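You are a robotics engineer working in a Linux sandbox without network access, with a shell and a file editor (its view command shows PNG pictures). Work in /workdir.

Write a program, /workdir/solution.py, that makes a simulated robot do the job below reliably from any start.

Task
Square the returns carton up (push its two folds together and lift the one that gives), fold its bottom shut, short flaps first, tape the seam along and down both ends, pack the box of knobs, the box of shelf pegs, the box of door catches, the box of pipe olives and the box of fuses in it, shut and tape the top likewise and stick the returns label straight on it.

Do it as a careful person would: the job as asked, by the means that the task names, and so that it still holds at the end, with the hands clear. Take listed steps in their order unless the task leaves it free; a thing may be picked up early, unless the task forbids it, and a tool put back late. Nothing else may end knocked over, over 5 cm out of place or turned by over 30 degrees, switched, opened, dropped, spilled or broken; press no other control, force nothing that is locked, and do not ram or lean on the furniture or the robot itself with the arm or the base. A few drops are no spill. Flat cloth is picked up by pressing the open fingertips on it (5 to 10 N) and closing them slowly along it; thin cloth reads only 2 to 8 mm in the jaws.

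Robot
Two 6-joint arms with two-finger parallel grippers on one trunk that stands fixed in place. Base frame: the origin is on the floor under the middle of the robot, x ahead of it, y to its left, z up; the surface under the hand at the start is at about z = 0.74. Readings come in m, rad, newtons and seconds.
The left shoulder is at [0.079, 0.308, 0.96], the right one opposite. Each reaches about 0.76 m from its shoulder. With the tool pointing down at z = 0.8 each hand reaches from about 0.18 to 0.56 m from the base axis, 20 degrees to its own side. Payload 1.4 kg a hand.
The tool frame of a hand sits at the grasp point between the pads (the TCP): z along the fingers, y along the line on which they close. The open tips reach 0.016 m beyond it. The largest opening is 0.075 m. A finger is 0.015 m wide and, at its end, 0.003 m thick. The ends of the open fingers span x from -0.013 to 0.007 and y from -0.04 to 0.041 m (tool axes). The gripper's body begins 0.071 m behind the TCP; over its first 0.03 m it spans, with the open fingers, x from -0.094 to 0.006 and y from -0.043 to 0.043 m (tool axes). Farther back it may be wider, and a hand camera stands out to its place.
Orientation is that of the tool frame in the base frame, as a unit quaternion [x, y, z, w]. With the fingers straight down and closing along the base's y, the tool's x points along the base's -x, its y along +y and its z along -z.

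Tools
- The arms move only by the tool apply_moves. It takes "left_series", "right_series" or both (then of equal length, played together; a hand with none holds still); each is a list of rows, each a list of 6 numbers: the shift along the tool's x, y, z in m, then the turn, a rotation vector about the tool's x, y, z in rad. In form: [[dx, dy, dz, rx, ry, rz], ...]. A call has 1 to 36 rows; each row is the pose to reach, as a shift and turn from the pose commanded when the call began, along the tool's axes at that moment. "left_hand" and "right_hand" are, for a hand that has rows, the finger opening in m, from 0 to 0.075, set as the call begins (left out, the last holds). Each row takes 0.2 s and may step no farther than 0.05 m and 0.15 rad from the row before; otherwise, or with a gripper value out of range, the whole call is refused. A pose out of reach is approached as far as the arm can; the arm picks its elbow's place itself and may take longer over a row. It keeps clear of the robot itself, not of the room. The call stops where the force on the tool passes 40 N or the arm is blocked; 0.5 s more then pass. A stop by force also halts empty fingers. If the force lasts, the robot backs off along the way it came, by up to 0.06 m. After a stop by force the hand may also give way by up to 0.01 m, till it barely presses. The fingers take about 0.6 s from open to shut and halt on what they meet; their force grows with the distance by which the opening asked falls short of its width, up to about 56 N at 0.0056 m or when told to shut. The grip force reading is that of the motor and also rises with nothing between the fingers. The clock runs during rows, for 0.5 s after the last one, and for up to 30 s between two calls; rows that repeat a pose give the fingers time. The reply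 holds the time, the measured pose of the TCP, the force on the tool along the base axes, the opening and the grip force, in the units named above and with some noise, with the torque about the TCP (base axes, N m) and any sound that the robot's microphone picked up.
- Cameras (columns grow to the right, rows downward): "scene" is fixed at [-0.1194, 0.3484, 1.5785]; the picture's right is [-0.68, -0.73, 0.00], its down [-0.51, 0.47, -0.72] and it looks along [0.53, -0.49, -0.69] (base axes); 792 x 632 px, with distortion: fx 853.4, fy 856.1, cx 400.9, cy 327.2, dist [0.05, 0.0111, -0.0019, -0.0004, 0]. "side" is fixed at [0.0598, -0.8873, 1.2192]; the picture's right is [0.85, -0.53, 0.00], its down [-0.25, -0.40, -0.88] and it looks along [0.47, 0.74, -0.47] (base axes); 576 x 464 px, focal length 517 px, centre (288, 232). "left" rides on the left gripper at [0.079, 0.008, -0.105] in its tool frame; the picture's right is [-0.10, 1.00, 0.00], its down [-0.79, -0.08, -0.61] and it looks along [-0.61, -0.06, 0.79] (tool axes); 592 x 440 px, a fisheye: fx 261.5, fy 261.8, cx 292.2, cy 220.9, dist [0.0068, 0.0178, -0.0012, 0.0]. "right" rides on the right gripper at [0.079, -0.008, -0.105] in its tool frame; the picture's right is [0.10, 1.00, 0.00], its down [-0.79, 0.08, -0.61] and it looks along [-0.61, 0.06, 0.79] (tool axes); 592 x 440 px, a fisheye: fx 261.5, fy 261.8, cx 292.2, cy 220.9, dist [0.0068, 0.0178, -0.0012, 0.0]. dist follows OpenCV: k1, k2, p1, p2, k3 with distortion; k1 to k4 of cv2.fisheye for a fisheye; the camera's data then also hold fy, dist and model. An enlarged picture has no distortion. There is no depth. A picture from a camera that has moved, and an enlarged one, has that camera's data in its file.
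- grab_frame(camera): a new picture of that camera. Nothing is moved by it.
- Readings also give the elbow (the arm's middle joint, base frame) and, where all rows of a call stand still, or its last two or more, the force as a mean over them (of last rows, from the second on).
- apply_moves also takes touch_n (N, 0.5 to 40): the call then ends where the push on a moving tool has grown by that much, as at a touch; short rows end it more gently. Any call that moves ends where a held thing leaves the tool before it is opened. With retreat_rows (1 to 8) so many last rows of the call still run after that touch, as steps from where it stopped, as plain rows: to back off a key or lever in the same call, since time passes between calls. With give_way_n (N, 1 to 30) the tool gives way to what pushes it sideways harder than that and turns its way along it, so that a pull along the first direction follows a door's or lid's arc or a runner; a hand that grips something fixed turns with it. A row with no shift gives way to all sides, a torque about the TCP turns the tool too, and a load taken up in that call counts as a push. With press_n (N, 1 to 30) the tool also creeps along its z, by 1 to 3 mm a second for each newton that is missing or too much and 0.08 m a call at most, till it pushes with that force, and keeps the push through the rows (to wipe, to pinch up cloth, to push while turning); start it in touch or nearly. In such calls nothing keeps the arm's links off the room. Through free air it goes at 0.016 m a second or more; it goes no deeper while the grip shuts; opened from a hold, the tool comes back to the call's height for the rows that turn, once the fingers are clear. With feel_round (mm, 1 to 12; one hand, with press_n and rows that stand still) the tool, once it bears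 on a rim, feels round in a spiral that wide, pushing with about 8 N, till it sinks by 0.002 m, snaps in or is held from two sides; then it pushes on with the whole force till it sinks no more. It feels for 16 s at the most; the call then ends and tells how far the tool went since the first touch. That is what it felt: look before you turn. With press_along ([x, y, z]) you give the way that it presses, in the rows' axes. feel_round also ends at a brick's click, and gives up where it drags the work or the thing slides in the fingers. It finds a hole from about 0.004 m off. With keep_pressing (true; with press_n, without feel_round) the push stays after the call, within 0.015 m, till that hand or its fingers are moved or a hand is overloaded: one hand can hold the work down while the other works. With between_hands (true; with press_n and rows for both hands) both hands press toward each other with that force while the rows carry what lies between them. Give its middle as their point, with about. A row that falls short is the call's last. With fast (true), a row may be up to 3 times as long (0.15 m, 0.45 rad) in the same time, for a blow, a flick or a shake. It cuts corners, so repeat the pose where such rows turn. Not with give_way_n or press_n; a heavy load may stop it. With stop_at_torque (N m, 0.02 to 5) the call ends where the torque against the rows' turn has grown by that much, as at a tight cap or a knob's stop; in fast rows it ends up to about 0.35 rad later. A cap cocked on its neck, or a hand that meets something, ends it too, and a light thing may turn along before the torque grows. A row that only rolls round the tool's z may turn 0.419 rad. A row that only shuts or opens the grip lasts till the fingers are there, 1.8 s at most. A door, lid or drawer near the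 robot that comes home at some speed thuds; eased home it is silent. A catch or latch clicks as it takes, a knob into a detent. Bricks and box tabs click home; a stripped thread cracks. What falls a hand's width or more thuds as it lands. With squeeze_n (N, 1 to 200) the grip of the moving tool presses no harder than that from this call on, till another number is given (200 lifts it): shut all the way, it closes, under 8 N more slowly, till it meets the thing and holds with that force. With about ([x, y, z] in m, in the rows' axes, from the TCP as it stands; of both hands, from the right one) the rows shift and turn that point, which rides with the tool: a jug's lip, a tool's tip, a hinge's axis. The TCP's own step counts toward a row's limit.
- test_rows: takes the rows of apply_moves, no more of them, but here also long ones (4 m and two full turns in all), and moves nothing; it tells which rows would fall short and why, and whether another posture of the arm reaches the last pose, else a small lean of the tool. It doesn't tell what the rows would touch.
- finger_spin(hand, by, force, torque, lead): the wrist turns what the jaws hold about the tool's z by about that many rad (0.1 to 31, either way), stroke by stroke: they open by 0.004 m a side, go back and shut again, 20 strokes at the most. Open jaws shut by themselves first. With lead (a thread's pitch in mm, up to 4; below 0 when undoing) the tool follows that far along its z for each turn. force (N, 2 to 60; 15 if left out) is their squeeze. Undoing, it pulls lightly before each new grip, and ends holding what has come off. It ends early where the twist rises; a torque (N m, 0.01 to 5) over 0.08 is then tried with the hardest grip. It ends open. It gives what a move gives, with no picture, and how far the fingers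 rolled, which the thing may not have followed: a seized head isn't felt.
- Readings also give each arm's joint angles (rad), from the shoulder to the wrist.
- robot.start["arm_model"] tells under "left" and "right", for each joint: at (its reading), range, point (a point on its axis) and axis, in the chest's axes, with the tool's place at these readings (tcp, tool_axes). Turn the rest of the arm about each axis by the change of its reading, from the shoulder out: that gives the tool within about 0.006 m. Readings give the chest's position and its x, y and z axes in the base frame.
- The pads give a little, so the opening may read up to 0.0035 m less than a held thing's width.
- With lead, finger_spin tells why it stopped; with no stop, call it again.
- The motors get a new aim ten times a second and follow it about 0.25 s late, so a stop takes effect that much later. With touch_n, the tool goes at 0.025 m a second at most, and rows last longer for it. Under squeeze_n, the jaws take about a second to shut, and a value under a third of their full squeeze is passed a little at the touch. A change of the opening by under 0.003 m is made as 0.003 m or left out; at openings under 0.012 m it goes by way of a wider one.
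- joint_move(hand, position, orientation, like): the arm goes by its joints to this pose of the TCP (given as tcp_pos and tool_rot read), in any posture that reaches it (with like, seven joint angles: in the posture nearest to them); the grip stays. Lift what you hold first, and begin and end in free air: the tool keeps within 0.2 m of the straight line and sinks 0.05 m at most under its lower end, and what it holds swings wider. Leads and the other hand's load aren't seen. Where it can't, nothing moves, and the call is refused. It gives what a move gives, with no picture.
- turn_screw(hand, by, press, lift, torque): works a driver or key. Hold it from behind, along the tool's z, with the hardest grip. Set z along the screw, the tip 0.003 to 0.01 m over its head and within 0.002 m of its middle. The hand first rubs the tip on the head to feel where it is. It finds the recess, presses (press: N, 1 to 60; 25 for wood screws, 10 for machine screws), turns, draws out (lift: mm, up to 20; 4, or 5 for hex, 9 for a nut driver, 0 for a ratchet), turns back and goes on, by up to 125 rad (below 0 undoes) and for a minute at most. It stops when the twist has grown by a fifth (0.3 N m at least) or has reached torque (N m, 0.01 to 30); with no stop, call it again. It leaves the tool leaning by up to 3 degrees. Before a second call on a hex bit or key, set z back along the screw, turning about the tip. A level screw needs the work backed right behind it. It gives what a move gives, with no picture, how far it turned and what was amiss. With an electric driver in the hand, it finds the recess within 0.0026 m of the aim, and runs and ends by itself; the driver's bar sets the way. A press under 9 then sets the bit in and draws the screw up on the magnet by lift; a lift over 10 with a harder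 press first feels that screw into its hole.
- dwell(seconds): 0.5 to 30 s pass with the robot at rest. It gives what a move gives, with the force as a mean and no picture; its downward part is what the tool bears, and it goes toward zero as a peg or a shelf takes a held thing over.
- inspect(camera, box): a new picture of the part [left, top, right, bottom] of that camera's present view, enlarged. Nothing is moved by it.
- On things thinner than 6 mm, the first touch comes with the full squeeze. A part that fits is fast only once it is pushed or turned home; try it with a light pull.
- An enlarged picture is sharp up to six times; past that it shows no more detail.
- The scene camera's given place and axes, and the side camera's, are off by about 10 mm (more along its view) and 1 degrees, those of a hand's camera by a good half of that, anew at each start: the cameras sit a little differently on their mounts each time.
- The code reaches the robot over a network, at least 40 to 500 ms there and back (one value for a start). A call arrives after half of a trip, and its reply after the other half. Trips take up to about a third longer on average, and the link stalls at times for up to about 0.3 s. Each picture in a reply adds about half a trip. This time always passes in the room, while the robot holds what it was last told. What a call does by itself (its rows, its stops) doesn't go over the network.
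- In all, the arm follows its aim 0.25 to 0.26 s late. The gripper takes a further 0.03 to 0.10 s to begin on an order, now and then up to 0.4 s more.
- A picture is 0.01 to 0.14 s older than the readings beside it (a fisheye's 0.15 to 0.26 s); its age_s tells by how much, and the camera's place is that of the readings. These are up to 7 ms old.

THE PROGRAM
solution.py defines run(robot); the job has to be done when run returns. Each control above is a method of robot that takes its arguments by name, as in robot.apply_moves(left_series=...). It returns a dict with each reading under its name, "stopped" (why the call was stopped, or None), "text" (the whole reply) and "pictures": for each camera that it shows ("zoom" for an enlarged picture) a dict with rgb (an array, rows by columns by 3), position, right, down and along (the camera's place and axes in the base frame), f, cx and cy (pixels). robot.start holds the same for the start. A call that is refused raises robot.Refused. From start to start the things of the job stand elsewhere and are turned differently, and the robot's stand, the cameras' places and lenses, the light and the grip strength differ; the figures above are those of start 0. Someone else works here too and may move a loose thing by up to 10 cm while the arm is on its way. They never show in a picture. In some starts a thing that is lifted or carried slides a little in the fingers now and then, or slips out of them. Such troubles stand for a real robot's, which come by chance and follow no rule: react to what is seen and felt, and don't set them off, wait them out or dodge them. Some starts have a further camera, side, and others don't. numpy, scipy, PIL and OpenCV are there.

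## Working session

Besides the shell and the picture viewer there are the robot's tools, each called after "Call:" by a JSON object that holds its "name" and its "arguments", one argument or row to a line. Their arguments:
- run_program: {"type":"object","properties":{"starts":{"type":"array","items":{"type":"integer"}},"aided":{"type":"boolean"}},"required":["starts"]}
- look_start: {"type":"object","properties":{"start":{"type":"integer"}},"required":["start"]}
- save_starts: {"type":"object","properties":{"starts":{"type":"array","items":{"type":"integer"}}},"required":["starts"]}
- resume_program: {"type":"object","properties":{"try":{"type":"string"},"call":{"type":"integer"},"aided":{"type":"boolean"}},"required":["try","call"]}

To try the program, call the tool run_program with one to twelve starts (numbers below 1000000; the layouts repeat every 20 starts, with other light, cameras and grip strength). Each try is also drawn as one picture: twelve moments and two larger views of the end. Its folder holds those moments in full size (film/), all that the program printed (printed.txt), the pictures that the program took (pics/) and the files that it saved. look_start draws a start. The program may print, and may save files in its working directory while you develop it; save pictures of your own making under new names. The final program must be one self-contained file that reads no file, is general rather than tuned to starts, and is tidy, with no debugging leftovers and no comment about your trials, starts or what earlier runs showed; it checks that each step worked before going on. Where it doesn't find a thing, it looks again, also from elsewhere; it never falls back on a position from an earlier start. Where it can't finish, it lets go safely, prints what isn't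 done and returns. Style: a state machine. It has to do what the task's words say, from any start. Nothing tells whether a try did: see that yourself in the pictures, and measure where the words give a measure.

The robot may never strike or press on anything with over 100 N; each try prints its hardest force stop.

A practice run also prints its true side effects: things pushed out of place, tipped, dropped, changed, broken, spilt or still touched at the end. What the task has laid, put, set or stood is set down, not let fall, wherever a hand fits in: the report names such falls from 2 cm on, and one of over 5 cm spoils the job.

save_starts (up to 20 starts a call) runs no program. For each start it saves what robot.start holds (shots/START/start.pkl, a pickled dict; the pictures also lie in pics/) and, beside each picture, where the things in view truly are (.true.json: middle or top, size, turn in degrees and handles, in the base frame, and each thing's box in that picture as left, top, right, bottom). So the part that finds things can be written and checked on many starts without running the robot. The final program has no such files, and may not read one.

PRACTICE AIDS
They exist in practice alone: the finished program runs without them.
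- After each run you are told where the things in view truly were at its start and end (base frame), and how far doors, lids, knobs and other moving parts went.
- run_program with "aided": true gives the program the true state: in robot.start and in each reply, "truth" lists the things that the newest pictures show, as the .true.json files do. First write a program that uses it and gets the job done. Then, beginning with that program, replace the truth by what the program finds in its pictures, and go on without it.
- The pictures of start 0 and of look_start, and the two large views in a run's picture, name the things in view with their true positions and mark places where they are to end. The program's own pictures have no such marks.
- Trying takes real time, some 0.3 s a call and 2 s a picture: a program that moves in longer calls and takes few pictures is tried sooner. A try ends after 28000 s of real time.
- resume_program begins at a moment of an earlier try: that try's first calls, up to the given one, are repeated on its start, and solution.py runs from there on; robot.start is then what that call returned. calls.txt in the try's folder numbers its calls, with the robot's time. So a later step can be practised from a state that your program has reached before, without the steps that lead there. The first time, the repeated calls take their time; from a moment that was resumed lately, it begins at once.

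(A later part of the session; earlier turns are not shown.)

View /workdir/tmp/a.png

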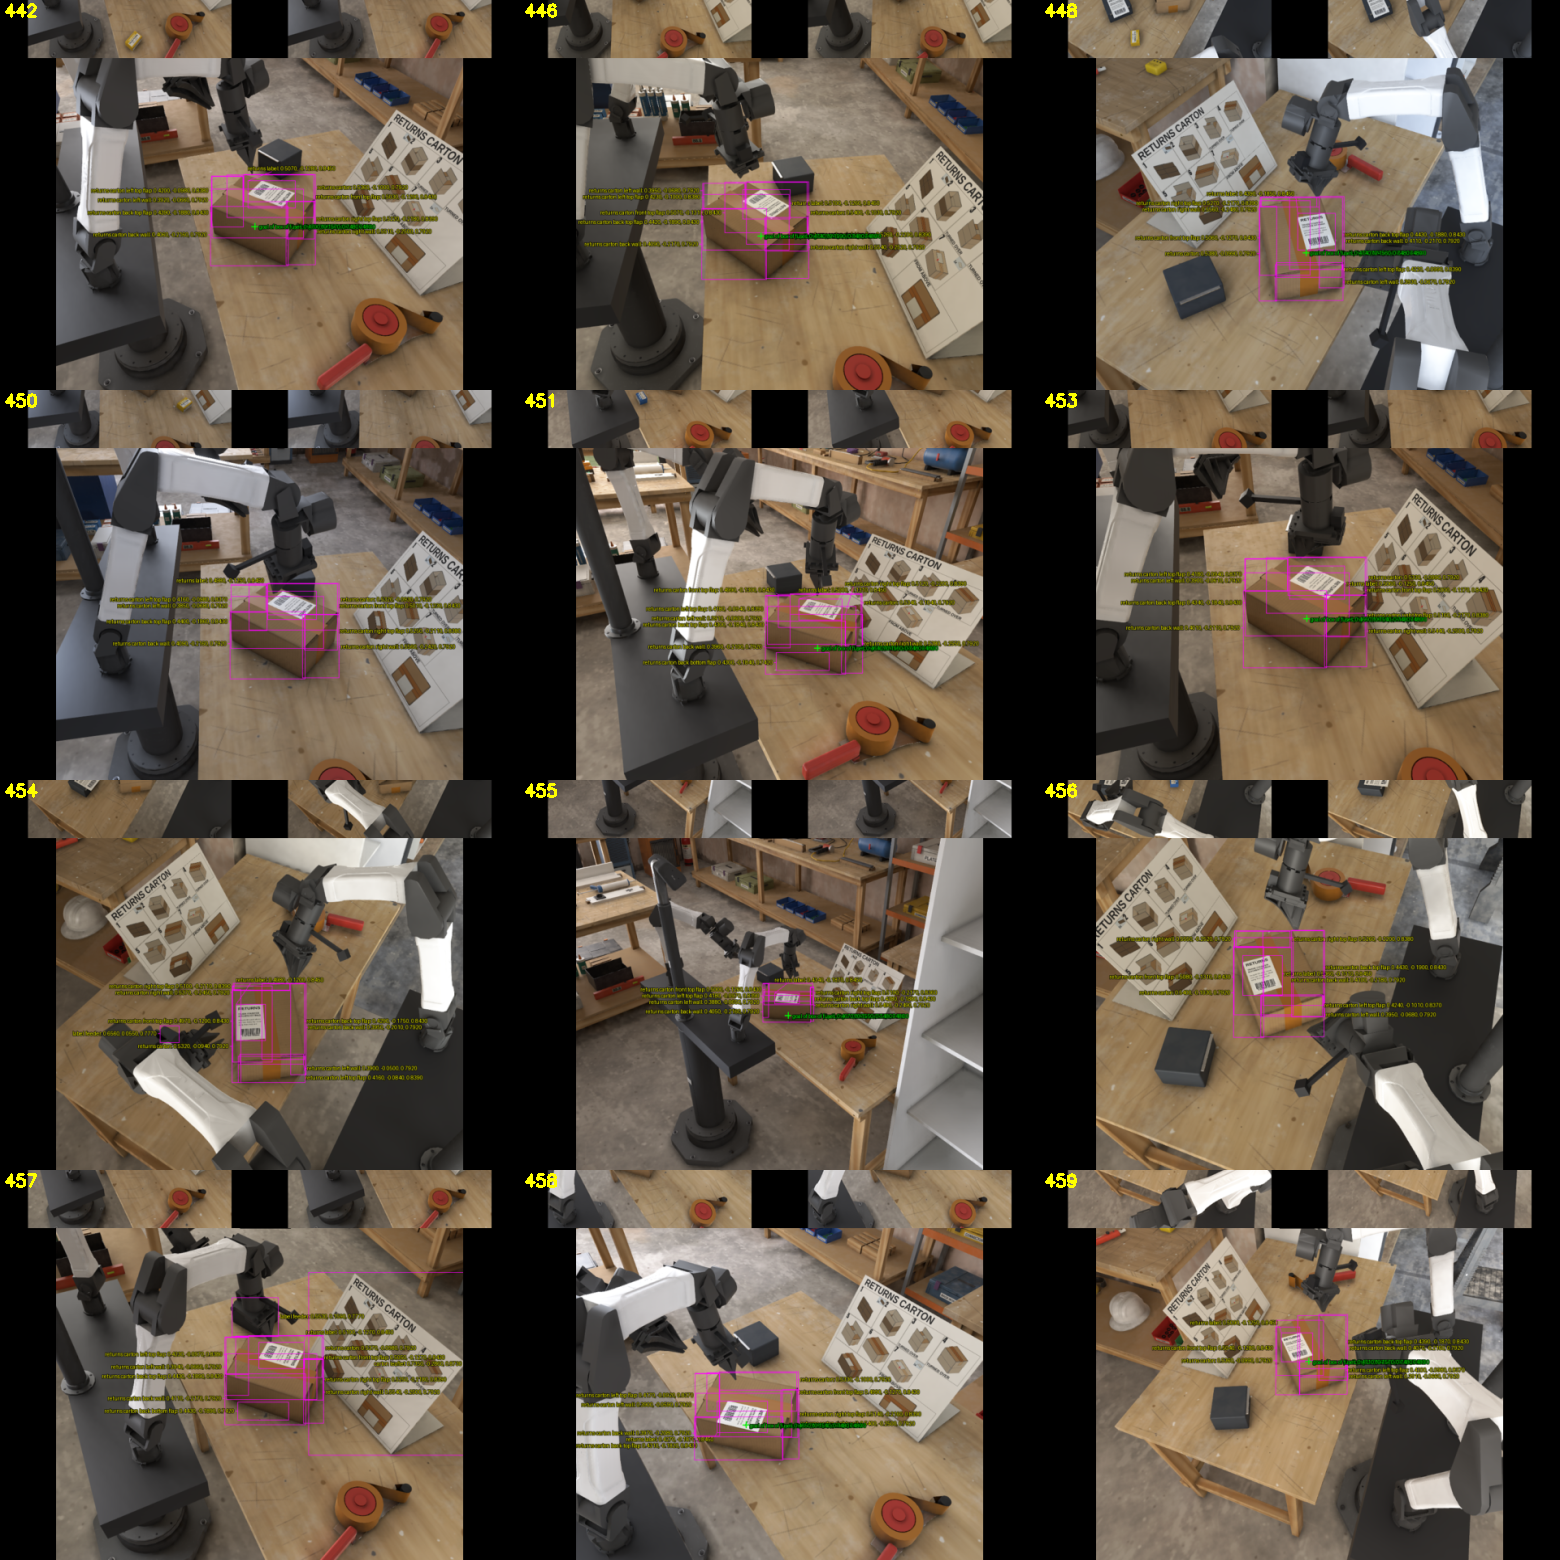

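```bash
cd /workdir; grep -c "packed, taped" tmp/mix1.txt; grep -A1 "While" tmp/mix1.txt | grep -v "^--"; cat tmp/ends.py
```

```text
93
22 While trying to make room for the carton: the arms can't reach the fuses.
clear > make_room > sweep > best
33 While trying to make room for the carton: the arms can't reach the pipe olives.
clear > make_room > sweep > best
61 While trying to tape the bottom: the arms can't tape the carton where it stands.
seal > tape > best
68 While trying to make room for the carton: the arms can't reach the fuses.
clear > make_room > sweep > best
101 While trying to square the carton up: the arms can't square the carton.
square > open_out > plan_squaring > best
104 While trying to stand it on end: an arm finds no free way.
stand > approach > travel
108 While trying to make room for the carton: the arms can't reach the pipe olives.
clear > make_room > sweep > best
"""last enlarged side/scene picture of each start of a run, tiled; ./py tmp/ends.py RUN"""
import cv2,sys,glob,numpy as np
ims=[]
for d in sorted(glob.glob(f'/workdir/runs/{sys.argv[1]}_*')):
    im=cv2.imread(d+'/film.png');h,w=im.shape[:2]
    k=int(sys.argv[2]) if len(sys.argv)>2 else 0
    im=im[int(h*0.53):,k*w//2:(k+1)*w//2]
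    im=cv2.resize(im,(520,390),interpolation=cv2.INTER_AREA)
    cv2.putText(im,d.split('start')[-1],(4,16),0,0.55,(0,255,255),2);ims.append(im)
ims+=[0*ims[0]]*(-len(ims)%3)
cv2.imwrite('/workdir/tmp/a.png',np.vstack([np.hstack(ims[i:i+3]) for i in range(0,len(ims),3)]))
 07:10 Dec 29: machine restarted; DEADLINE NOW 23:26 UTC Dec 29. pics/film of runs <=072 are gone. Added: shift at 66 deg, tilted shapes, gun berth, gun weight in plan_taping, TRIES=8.
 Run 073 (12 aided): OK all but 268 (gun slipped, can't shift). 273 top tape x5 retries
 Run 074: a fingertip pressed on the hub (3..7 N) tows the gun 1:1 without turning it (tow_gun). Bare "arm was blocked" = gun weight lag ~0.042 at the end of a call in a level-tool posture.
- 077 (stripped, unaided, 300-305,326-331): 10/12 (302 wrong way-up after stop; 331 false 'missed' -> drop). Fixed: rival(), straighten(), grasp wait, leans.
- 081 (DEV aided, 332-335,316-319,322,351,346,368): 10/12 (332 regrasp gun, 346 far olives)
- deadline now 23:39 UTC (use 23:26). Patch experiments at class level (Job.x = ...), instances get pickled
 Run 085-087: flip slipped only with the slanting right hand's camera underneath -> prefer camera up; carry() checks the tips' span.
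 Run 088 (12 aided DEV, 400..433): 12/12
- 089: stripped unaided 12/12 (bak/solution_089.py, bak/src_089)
```

```bash
cd /workdir; cat tmp/v2.py; ls runs/089_start454/; ls runs/089_start454/pics | wc -l; cat runs/089_start454/printed.txt; ls runs/089_start454/pics | tr '\n' ' ' | cut -c1-3000
```

```text
"""tile pictures by call number: run start cols w calls..."""
import cv2,sys,glob,os,numpy as np
d=glob.glob(f'/workdir/runs/{sys.argv[1]}*_start{sys.argv[2]}')[0]
cols=int(sys.argv[3]);w=int(sys.argv[4])
calls=[int(l.split()[0]) for l in open(d+'/calls.txt') if 'grab_frame' in l or 'inspect' in l]
fs=sorted(glob.glob(d+'/pics/*.png'),key=lambda f:int(os.path.basename(f).split('_')[0]))[-len(calls):]
ims=[]
for n in sys.argv[5:]:
    if n.startswith('f'): f=sorted(glob.glob(d+'/film/*.png'))[int(n[1:])]
    else: f=fs[calls.index(int(n))]
    im=cv2.imread(f);im=cv2.resize(im,(w,int(w*0.75)),interpolation=cv2.INTER_AREA)
    cv2.putText(im,n+' '+f.split('/')[-1][:-4],(4,16),0,0.55,(0,255,255),2);ims.append(im)
ims+=[0*ims[0]]*(-len(ims)%cols)
cv2.imwrite('/workdir/tmp/a.png',np.vstack([np.hstack(ims[i:i+cols]) for i in range(0,len(ims),cols)]))
calls.txt
film
film.png
pics
printed.txt
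solution.py
704
While trying to tape the top: stopped in row 11 (right hand): the held thing left the tool.
The carton is packed, taped and labelled.
000_left.json 000_left.png 000_right.json 000_right.png 000_scene.json 000_scene.png 000_side.json 000_side.png 001_scene.json 001_scene.png 006_left.json 006_left.png 007_right.json 007_right.png 014_left.json 014_left.png 015_right.json 015_right.png 023_left.json 023_left.png 024_right.json 024_right.png 028_left.json 028_left.png 029_right.json 029_right.png 034_left.json 034_left.png 035_right.json 035_right.png 039_left.json 039_left.png 040_right.json 040_right.png 043_left.json 043_left.png 044_right.json 044_right.png 045_scene.json 045_scene.png 046_side.json 046_side.png 050_zoom.json 050_zoom.png 051_zoom.json 051_zoom.png 053_left.json 053_left.png 071_zoom.json 071_zoom.png 072_zoom.json 072_zoom.png 073_left.json 073_left.png 079_zoom.json 079_zoom.png 080_zoom.json 080_zoom.png 081_right.json 081_right.png 098_zoom.json 098_zoom.png 099_zoom.json 099_zoom.png 100_right.json 100_right.png 1019_zoom.json 1019_zoom.png 1020_zoom.json 1020_zoom.png 1021_right.json 1021_right.png 1024_zoom.json 1024_zoom.png 1026_zoom.json 1026_zoom.png 1027_left.json 1027_left.png 1028_right.json 1028_right.png 1031_right.json 1031_right.png 1034_right.json 1034_right.png 1037_left.json 1037_left.png 1042_zoom.json 1042_zoom.png 1043_zoom.json 1043_zoom.png 1044_right.json 1044_right.png 1047_scene.json 1047_scene.png 1048_side.json 1048_side.png 1049_right.json 1049_right.png 104_zoom.json 104_zoom.png 1058_zoom.json 1058_zoom.png 1059_zoom.json 1059_zoom.png 105_zoom.json 105_zoom.png 1060_right.json 1060_right.png 1061_zoom.json 1061_zoom.png 1062_zoom.json 1062_zoom.png 1063_left.json 1063_left.png 1064_right.json 1064_right.png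 1067_zoom.json 1067_zoom.png 1068_zoom.json 1068_zoom.png 1069_left.json 1069_left.png 106_right.json 106_right.png 1080_zoom.json 1080_zoom.png 1081_zoom.json 1081_zoom.png 1082_left.json 1082_left.png 1083_right.json 1083_right.png 1102_zoom.json 1102_zoom.png 1103_zoom.json 1103_zoom.png 1104_left.json 1104_left.png 1105_right.json 1105_right.png 129_zoom.json 129_zoom.png 130_zoom.json 130_zoom.png 131_right.json 131_right.png 135_zoom.json 135_zoom.png 136_zoom.json 136_zoom.png 137_left.json 137_left.png 138_right.json 138_right.png 158_zoom.json 158_zoom.png 159_zoom.json 159_zoom.png 160_left.json 160_left.png 161_right.json 161_right.png 167_zoom.json 167_zoom.png 168_zoom.json 168_zoom.png 169_left.json 169_left.png 170_right.json 170_right.png 183_zoom.json 183_zoom.png 184_zoom.json 184_zoom.png 185_left.json 185_left.png 186_right.json 186_right.png 189_zoom.json 189_zoom.png 190_zoom.json 190_zoom.png 191_left.json 191_left.png 192_right.json 192_right.png 199_zoom.json 199_zoom.png 200_zoom.json 200_zoom.png 201_left.json 201_left.png 202_right.json 202_right.png 205_zoom.json 205_zoom.png 206_zoom.json 206_zoom.png 207_left.json 207_left.png 208_right.json 208_right.png 215_zoom.json 215_zoom.png 216_zoom.json 216_zoom.png 217_left.json 217_left.png 218_right.json 218_right.png 221_zoom.json 221_zoom.png 22
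```

```bash
cd /workdir; cat src/m_job.py; wc -l src/*.py
```

```text
# ----------------------------------------------------------------------------
# The job.
# ----------------------------------------------------------------------------
class State(enum.IntEnum):
    (SURVEY, CLEAR, SQUARE, STAND, BOTTOM_SHORT, BOTTOM_LONG, BOTTOM_TAPE, TURN, PACK,
     TOP_SHORT, TOP_LONG, TOP_TAPE, STOW, PEEL, LAY, PRESS, DONE) = range(17)


AIMS = ("find the things", "make room for the carton", "square the carton up", "stand it on end",
        "fold the bottom's short flaps", "fold the bottom's long flaps", "tape the bottom", "turn the carton over",
        "pack the boxes", "fold the top's short flaps", "fold the top's long flaps", "tape the top",
        "put the tape gun back", "peel the label off", "lay it on the carton", "press it on")
TRIES = 8


class Job(Labelling):
    """Each state's step returns the state to go to, or None for the next one. A step that meets trouble is
    backed out of and tried again from what is seen then."""

    def __init__(self, robot):
        super().__init__(robot)
        self.mishaps = Trouble, robot.Refused, ValueError, LookupError
        self.state = State.SURVEY
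        self.tries = dict.fromkeys(State, 0)
        self.packed, self.taped = {}, None
        self.label_is, self.label_plan = "fed", None

    @property
    def site(self):
        return self.top_site if self.state >= State.TURN else self.bottom_site

    def steps(self):
        return {State.SURVEY: self.survey, State.CLEAR: self.clear, State.SQUARE: self.square, State.STAND: self.stand,
                State.BOTTOM_SHORT: self.fold_short, State.BOTTOM_LONG: self.fold_long, State.BOTTOM_TAPE: self.seal,
                State.TURN: self.turn, State.PACK: self.pack_next,
                State.TOP_SHORT: self.fold_short, State.TOP_LONG: self.fold_long, State.TOP_TAPE: self.seal,
                State.STOW: self.stow_gun, State.PEEL: self.peel_label, State.LAY: self.lay_label, State.PRESS: self.press_label}

    def run(self):
        troubled = False
        while self.state is not State.DONE:
            if self.checkpoint(): return  # DEV
            try:
                self.state = self.fall_back() if troubled else self.steps()[self.state]() or State(self.state + 1)
                troubled = False
            except self.mishaps as trouble:
                print(f"While trying to {AIMS[self.state]}: {trouble}.")
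                note("!!! TROUBLE", self.state.name, trouble, *([] if isinstance(trouble, Trouble) else [__import__("traceback").format_exc()]))  # DEV
                self.tries[self.state] += 1
                self.back_off()
                if self.tries[self.state] >= TRIES:
                    return self.give_up()
                troubled = True
        self.checkpoint()  # DEV
        print("The carton is packed, taped and labelled.")

    def fall_back(self):
        """Looks at the carton after some trouble, and gives the state that suits it."""
        self.set_down()
        if self.state is not State.SURVEY:
            self.eyes.loosen(carton_doubt(0.008, 0.06, 0.04, dict.fromkeys(range(4), 0.1)))
            self.stand_back()
            self.watch(sure=0.8)
        if self.state in (State.SQUARE, State.STAND) and not self.on_end() and self.carton.corner < rad(78):
            return State.CLEAR if self.carton.corner < rad(45) else State.SQUARE
        if self.state in (State.STAND, State.BOTTOM_SHORT, State.BOTTOM_LONG):
            return max(self.state, State.BOTTOM_SHORT) if self.on_end() else State.STAND
        if self.state in (State.BOTTOM_TAPE, State.TOP_TAPE) and self.least(LONG) < 38:
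            return State(self.state - 1)
        if self.state >= State.PEEL:
            return {"fed": State.PEEL, "held": State.LAY, "laid": State.PRESS}[self.label_is]
        return self.state

    def clear(self):
        self.bottom_site, self.top_site = self.choose_site(BOTTOM_SITES, 0.16), self.choose_site(TOP_SITES, 0.1)
        self.make_room(self.keep_out() + self.berth(), open_carton(self.top_site))

    def seal(self):
        if self.taped is not self.state:
            self.tape()
        if not self.check_tape():
            self.taped = None
            if self.tries[self.state] < 2:
                raise Trouble("the tape has gaps")
            print("The tape may still have gaps.")

    def turn(self):
        if self.least(LONG) > 70:
            self.eyes.expect(self.carton.folded(range(4), SHUT).upended(), carton_doubt(0.003, 0.015))
        if not self.on_end():
            self.turn_over()
        if not self.on_end():
            raise Trouble("the carton isn't upright")

    def pack_next(self):
        waiting = [name for name in BOXES if name not in self.packed]
        if waiting:
            self.straighten()
            self.centre()
            if not self.over_carton(waiting[0]) and self.out_of_reach(waiting[0]):
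                self.draw_off(waiting[0])
            self.pack(waiting[0])
            if waiting[0] not in self.packed:
                raise Trouble(f"the {waiting[0]} isn't in the carton")
            self.tries[self.state] = 0
            return State.PACK

    def back_off(self):
        """Takes the load off both hands and sets down what they hold."""
        for step in (self.ease_off, self.set_down):
            try:
                step()
            except self.mishaps as trouble:
                note("!!! in recovery", step.__name__, trouble)  # DEV
                print(f"While backing off: {trouble}.")

    def give_up(self):
        with contextlib.suppress(*self.mishaps):
            self.travel(PARKED)
        print("Not done:", "; ".join(AIMS[self.state:]) + ".")

    def ease_off(self):
        self.move({hand: arm.now for hand, arm in self.arms.items()})
        empty = [hand for hand in HANDS if hand not in self.holding and not (hand == "left" and self.label_is == "held")]
        self.grip({hand: max(self.arms[hand].width + 0.008, 0.03) for hand in empty if self.arms[hand].width > 0.0009} or {"left": self.arms["left"].width})
        self.retreat([hand for hand, arm in self.arms.items() if gaps_of(arm.balls(), self.blocks()) < 0.02])

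    def set_down(self):
        """Puts back what is still between the fingers, and looks for what isn't."""
        for hand, (name, grip, width) in list(self.holding.items()):
            arm = self.arms[hand]
            self.grip({hand: 0}, hold=5)
            if arm.width > 0.012:
                self.holding[hand] = name, grip, arm.width
                self.put(hand, self.things[name].T, min(OPEN, width + 0.028))
            else:
                del self.holding[hand]
                arm.let_go()
                self.things[name] = self.things[name].placed(level(arm.now @ inv(grip), origin(self.things[name].T)[2]))
                self.find(name)


def run(robot):
    Job(robot).run()
   316 src/a_geom.py
   115 src/b_room.py
   316 src/c_motion.py
   276 src/d_things.py
   260 src/e_sight.py
   210 src/f_eyes.py
   346 src/g_bench.py
   128 src/h_survey.py
   275 src/i_boxes.py
   550 src/j_carton.py
   412 src/k_tape.py
   121 src/l_label.py
   146 src/m_job.py
    84 src/z_dev.py
  3555 total
```

```bash
cd /workdir; ls runs/089_start454/film; ./py tmp/v2.py 089 454 4 390 f0 f1 f2 f3 f4 f5 f6 f7 f8 f9 f10 f11; grep -n "inspect" runs/089_start454/calls.txt | awk '{print $1,$2,$3,$4,$5}' | tr '\n' ';' | cut -c1-3500
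```

```text
00_0s.png
01_40s.png
02_89s.png
03_127s.png
04_220s.png
05_350s.png
06_511s.png
07_664s.png
08_819s.png
09_960s.png
10_1099s.png
11_1242s.png
43:43 52.6 s inspect ;44:44 52.8 s inspect ;60:60 73.0 s inspect ;61:61 73.2 s inspect ;67:67 80.8 s inspect ;68:68 81.1 s inspect ;82:82 101.6 s inspect ;83:83 101.8 s inspect ;87:87 107.4 s inspect ;88:88 107.6 s inspect ;109:109 132.7 s inspect ;110:110 132.9 s inspect ;114:114 138.5 s inspect ;115:115 138.7 s inspect ;134:134 176.3 s inspect ;135:135 176.6 s inspect ;142:142 185.2 s inspect ;143:143 185.4 s inspect ;156:156 208.3 s inspect ;157:157 208.6 s inspect ;162:162 211.7 s inspect ;163:163 211.9 s inspect ;171:171 222.3 s inspect ;172:172 222.6 s inspect ;177:177 225.5 s inspect ;178:178 225.8 s inspect ;186:186 236.6 s inspect ;187:187 236.8 s inspect ;192:192 241.6 s inspect ;193:193 241.8 s inspect ;211:211 261.2 s inspect ;212:212 261.4 s inspect ;217:217 265.0 s inspect ;218:218 265.2 s inspect ;226:226 279.7 s inspect ;227:227 279.9 s inspect ;232:232 283.1 s inspect ;233:233 283.3 s inspect ;241:241 297.6 s inspect ;242:242 297.8 s inspect ;247:247 303.7 s inspect ;248:248 303.9 s inspect ;263:263 323.2 s inspect ;264:264 323.4 s inspect ;267:267 324.3 s inspect ;268:268 324.5 s inspect ;273:273 330.0 s inspect ;274:274 330.3 s inspect ;287:287 344.9 s inspect ;288:288 345.2 s inspect ;297:297 353.8 s inspect ;298:298 354.0 s inspect ;310:310 369.4 s inspect ;311:311 369.7 s inspect ;316:316 375.6 s inspect ;317:317 375.9 s inspect ;320:320 377.9 s inspect ;321:321 378.1 s inspect ;323:323 378.6 s inspect ;324:324 378.8 s inspect ;342:342 404.0 s inspect ;343:343 404.2 s inspect ;359:359 427.8 s inspect ;360:360 428.0 s inspect ;385:385 464.2 s inspect ;386:386 464.4 s inspect ;390:390 468.1 s inspect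 ;391:391 468.4 s inspect ;405:405 481.0 s inspect ;406:406 481.2 s inspect ;423:423 510.7 s inspect ;424:424 510.9 s inspect ;429:429 514.7 s inspect ;430:430 514.9 s inspect ;451:451 540.0 s inspect ;452:452 540.3 s inspect ;458:458 549.3 s inspect ;459:459 549.5 s inspect ;468:468 561.4 s inspect ;469:469 561.6 s inspect ;484:484 586.2 s inspect ;485:485 586.4 s inspect ;505:505 610.9 s inspect ;506:506 611.1 s inspect ;510:510 613.8 s inspect ;511:511 614.0 s inspect ;521:521 626.9 s inspect ;522:522 627.1 s inspect ;533:533 642.2 s inspect ;534:534 642.5 s inspect ;549:549 660.0 s inspect ;550:550 660.2 s inspect ;556:556 669.2 s inspect ;557:557 669.5 s inspect ;568:568 684.6 s inspect ;569:569 684.9 s inspect ;580:580 701.0 s inspect ;581:581 701.2 s inspect ;596:596 721.1 s inspect ;597:597 721.4 s inspect ;605:605 733.7 s inspect ;606:606 734.0 s inspect ;616:616 746.4 s inspect ;617:617 746.6 s inspect ;631:631 764.6 s inspect ;632:632 764.8 s inspect ;645:645 780.8 s inspect ;646:646 781.1 s inspect ;652:652 788.3 s inspect ;653:653 788.6 s inspect ;667:667 805.8 s inspect ;668:668 806.0 s inspect ;681:681 822.8 s inspect ;682:682 823.1 s inspect ;689:689 833.6 s inspect ;690:690 833.9 s inspect ;694:694 836.7 s inspect ;695:695 837.0 s inspect ;702:702 847.3 s inspect ;703:703 847.6 s inspect ;707:707 852.9 s inspect ;708:708 853.1 s inspect ;727:727 876.6 s inspect ;728:728 876.8 s inspect ;733:733 881.7 s inspect ;734:734 881.9 s inspect ;742:742 896.0 s inspect ;743:743 896.2 s inspect ;748:748 899.2 s inspect ;749:749 899.5 s inspect ;757:757 914.2 s inspect ;758:758 914.4 s inspect ;763:763 920.3 s inspect ;764:764 920.5 s inspect ;779:779 939.1 s inspect ;780:780 939.3 s inspect ;783:783 940.1 s inspect ;784:784 940.4 s inspect ;791:791 949.5 s inspect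 ;792:792 949.7 s inspect ;817:817 977.4 s inspect ;8
```

View /workdir/tmp/a.png

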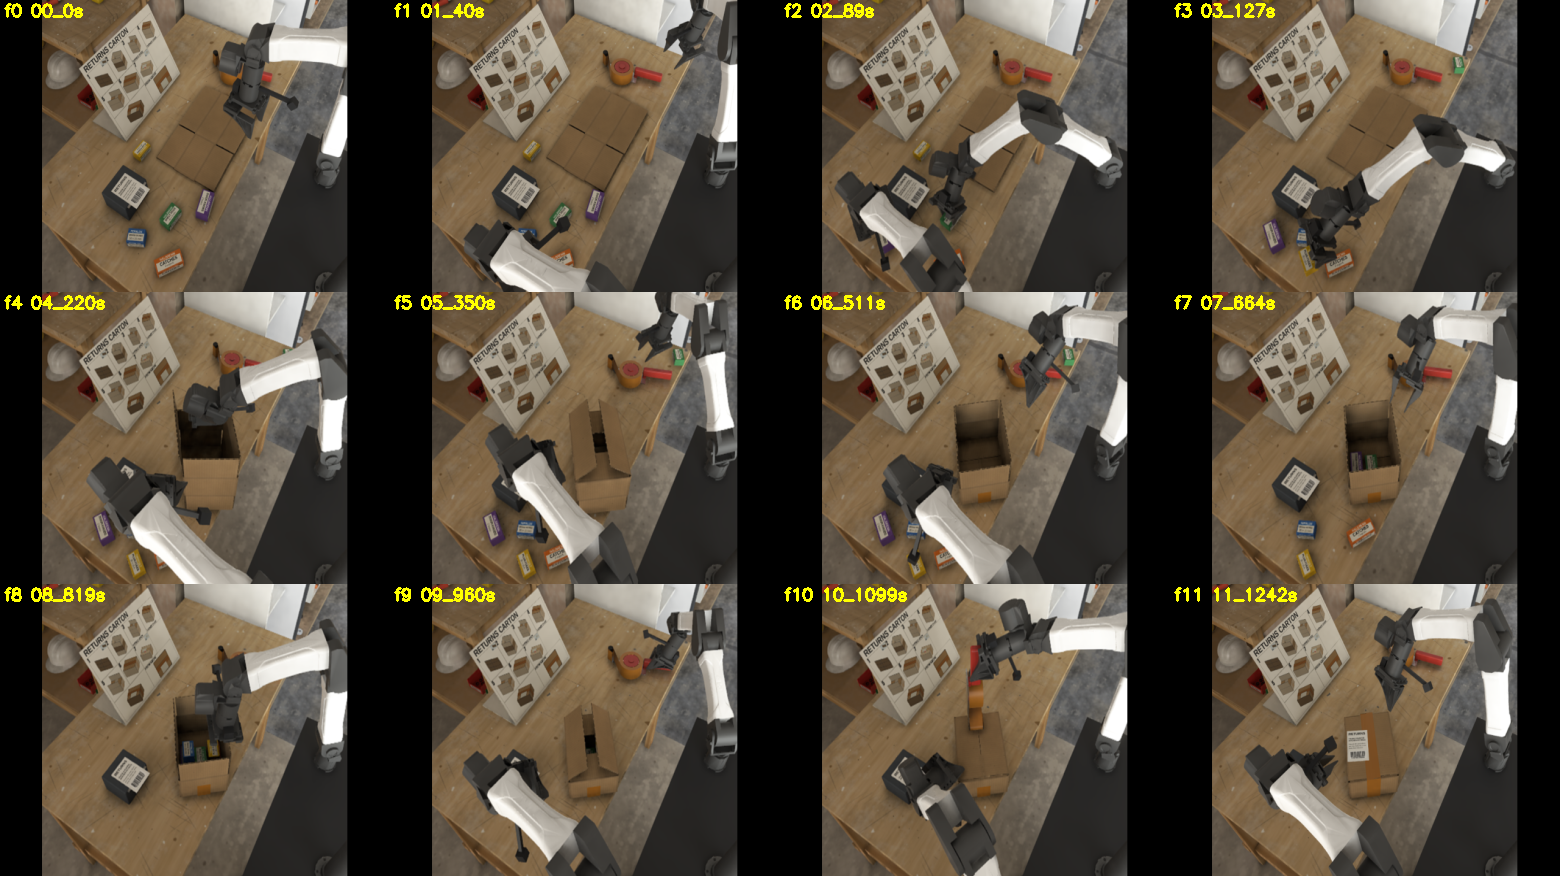

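```bash
cd /workdir; sed -n 1,412p src/k_tape.py | grep -n "def " ; awk '/def check_tape/,0' src/k_tape.py | head -80; sed -n 380,440p runs/089_start454/calls.txt | cut -c1-150
```

```text
11:def handle_grip(place, lean, side, cant=0.0):
22:def gun_at(carton, x, z, tilt):
29:def gun_way(first, last):
39:    def rate_handle(self, poses):
43:    def free_for_gun(self, ways):
49:    def tow_gun(self, goal):
75:    def shift_gun(self, places, worth):
79:        def way(place, share):
119:    def gun_places(self, reach, turns):
129:    def resting_places(self):
135:    def berth(self):
141:    def take_gun(self):
147:    def lay_gun(self):
151:    def stow_gun(self):
161:    def plan_taping(self, carton):
177:        def hold(poses, width, force, stages, cost, **exempt):
208:    def set_for_taping(self):
222:    def hold_flaps(self, hold):
241:    def gauge_gun(self):
257:    def roller(self):
263:    def draw(self, x, z, tilt, push=NOWHERE, speed=0.04, lead=NOWHERE, brace=None, hold=0):
273:    def roll_end(self, end, start, stop, tilt, brace):
300:    def roll_top(self, start, places, z, tilts, lead=NOWHERE):
313:    def start_strip(self, first, on_top):
329:    def tape(self):
358:    def lift_left(self):
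363:    def shift_hold(self, hold):
377:    def cut(self, x):
388:    def taped_share(self, line, hand, normal):
402:    def check_tape(self):
    def check_tape(self):
        self.stand_back()
        self.eyes.loosen(carton_doubt(0.006, 0.05, flaps=dict.fromkeys(LONG, 0.04)))
        self.watch()
        if self.least(LONG) < 70:
            return False
        self.eyes.carton = self.carton.folded(range(4), SHUT)
        down = LID - np.arange(0.006, 0.034, 0.003)
        return (self.taped_share(vec(np.arange(0.006 - END, END - 0.005, 0.004), 0, LID), "right", Z) > 0.92
                and self.taped_share(vec(END, 0, down), "right", X) > 0.75
                and self.taped_share(vec(-END, 0, down), "left", -X) > 0.75)
380 458.8 s apply_moves
381 460.0 s apply_moves
382 461.1 s apply_moves
383 462.3 s apply_moves
384 464.1 s apply_moves
385 464.2 s inspect
386 464.4 s inspect
387 464.6 s grab_frame
388 464.9 s test_rows
389 468.0 s apply_moves
390 468.1 s inspect
391 468.4 s inspect
392 468.6 s grab_frame
393 468.8 s grab_frame
394 469.2 s test_rows
395 470.6 s apply_moves
396 470.8 s grab_frame
397 471.0 s test_rows
398 473.9 s apply_moves
399 474.0 s grab_frame
400 474.2 s test_rows
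401 476.1 s apply_moves
402 476.2 s grab_frame
403 476.7 s test_rows
404 480.8 s apply_moves
405 481.0 s inspect
406 481.2 s inspect
407 481.4 s grab_frame
408 481.7 s grab_frame
409 483.0 s apply_moves
410 484.1 s apply_moves
411 485.1 s apply_moves
412 487.2 s apply_moves
413 488.9 s apply_moves
414 489.7 s apply_moves
415 490.6 s apply_moves
416 492.6 s apply_moves
417 496.7 s apply_moves
418 499.3 s apply_moves
419 504.6 s apply_moves
420 506.8 s apply_moves
421 507.1 s test_rows
422 510.6 s apply_moves
423 510.7 s inspect
424 510.9 s inspect
425 511.1 s grab_frame
426 511.4 s grab_frame
427 512.1 s test_rows
428 514.6 s apply_moves
429 514.7 s inspect
430 514.9 s inspect
431 515.1 s grab_frame
432 516.5 s apply_moves
433 517.5 s apply_moves
434 518.5 s apply_moves
435 519.6 s apply_moves
436 520.6 s apply_moves
437 521.7 s apply_moves
438 522.8 s apply_moves
439 524.0 s apply_moves
440 525.1 s apply_moves
```

```bash
cd /workdir; sed -n 386,401p src/k_tape.py; cat > tmp/tapes.py <<'E'
"""tape-check pictures of a stripped run: RUN which(0 bottom,1 top) first last"""
import cv2,sys,glob,os,numpy as np
rows=[]
which=int(sys.argv[2])
for d in sorted(glob.glob(f'/workdir/runs/{sys.argv[1]}_*'))[int(sys.argv[3]):int(sys.argv[4])]:
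    L=[l.split() for l in open(d+'/calls.txt') if l[0].isdigit()]
    calls=[int(l[0]) for l in L if l[3] in('grab_frame','inspect')]
    fs=sorted(glob.glob(d+'/pics/*.png'),key=lambda f:int(os.path.basename(f).split('_')[0]))[-len(calls):]
    cam=[os.path.basename(f).split('_')[1][:-4] for f in fs]
    hits=[i for i in range(3,len(fs)-3) if cam[i:i+3]==['right','right','left'] and calls[i]-calls[i-1]>1 and 1<calls[i+1]-calls[i]<8 and 1<calls[i+2]-calls[i+1]<8 and calls[i]>200]
    print(d[-3:],[calls[i] for i in hits])
    low=[i for i in hits if calls[i]<calls[-1]*0.62]; high=[i for i in hits if calls[i]>=calls[-1]*0.62]
    i=(high if which else low)[-1]
    ims=[]
    for k in range(3):
        im=cv2.resize(cv2.imread(fs[i+k]),(390,290),interpolation=cv2.INTER_AREA)
        cv2.putText(im,f'{d[-3:]} {calls[i+k]}',(4,16),0,0.55,(0,255,255),2);ims.append(im)
    rows.append(np.vstack(ims))
cv2.imwrite('/workdir/tmp/a.png',np.hstack(rows) if len(rows)<=4 else cv2.resize(np.vstack([np.hstack(rows[:len(rows)//2]),np.hstack(rows[len(rows)//2:])]),None,fx=0.72,fy=0.72,interpolation=cv2.INTER_AREA))
E
./py tmp/tapes.py 089 0 0 12
```

```text
            self.draw(there, DOWN_THE_END, tilt, force * X, speed=0.05)

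    def taped_share(self, line, hand, normal):
        """How much of a line on the carton shows tape: it has another colour than the card beside it, or a glare."""
        P = at(self.carton.T, line[:, None, None] + times([(-0.01, -0.014, -0.037, -0.046), (0.01, 0.014, 0.037, 0.046)], Y) + 0.002 * normal)
        self.face(hand, P[::4, 0, 0], along(self.carton.T, normal), 0.7)
        view = self.eyes.take(hand)
        tones, seen = view.sample(P, self.carton.blocks())
        more = tones[:, :, :2].mean(2) - tones[:, :, 2:].mean(2)
        more[..., 0] = 0.5 * np.maximum(more[..., 0], 0)
        seen = seen.all(2)
        shown = (norm(more) * seen).sum(1) > 0.06 * seen.sum(1)
        note("  tape", "".join("?" if not s.any() else str(int(np.clip(30 * m[s].mean(), 0, 9))) for m, s in zip(norm(more), seen)))  # DEV
        im = view.rgb.copy(); [cv2.circle(im, tuple(p.round().astype(int).tolist()), 1, (0, 255, 0), -1) for p in view.project(P[::3]).reshape(-1, 2)]; cv2.imwrite(f"see/{self.calls():04d}_tape.jpg", im[:, :, ::-1])  # DEV
        return shown[seen.any(1)].mean() if seen.any() else 0.0

442 [398, 831]
446 [410, 865]
448 [390, 816]
450 [374, 826]
451 [390, 816]
453 [419, 886]
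454 [396, 973]
455 [433, 909]
456 [399, 824]
457 [490, 963]
458 [418, 935]
459 [433, 951]
```

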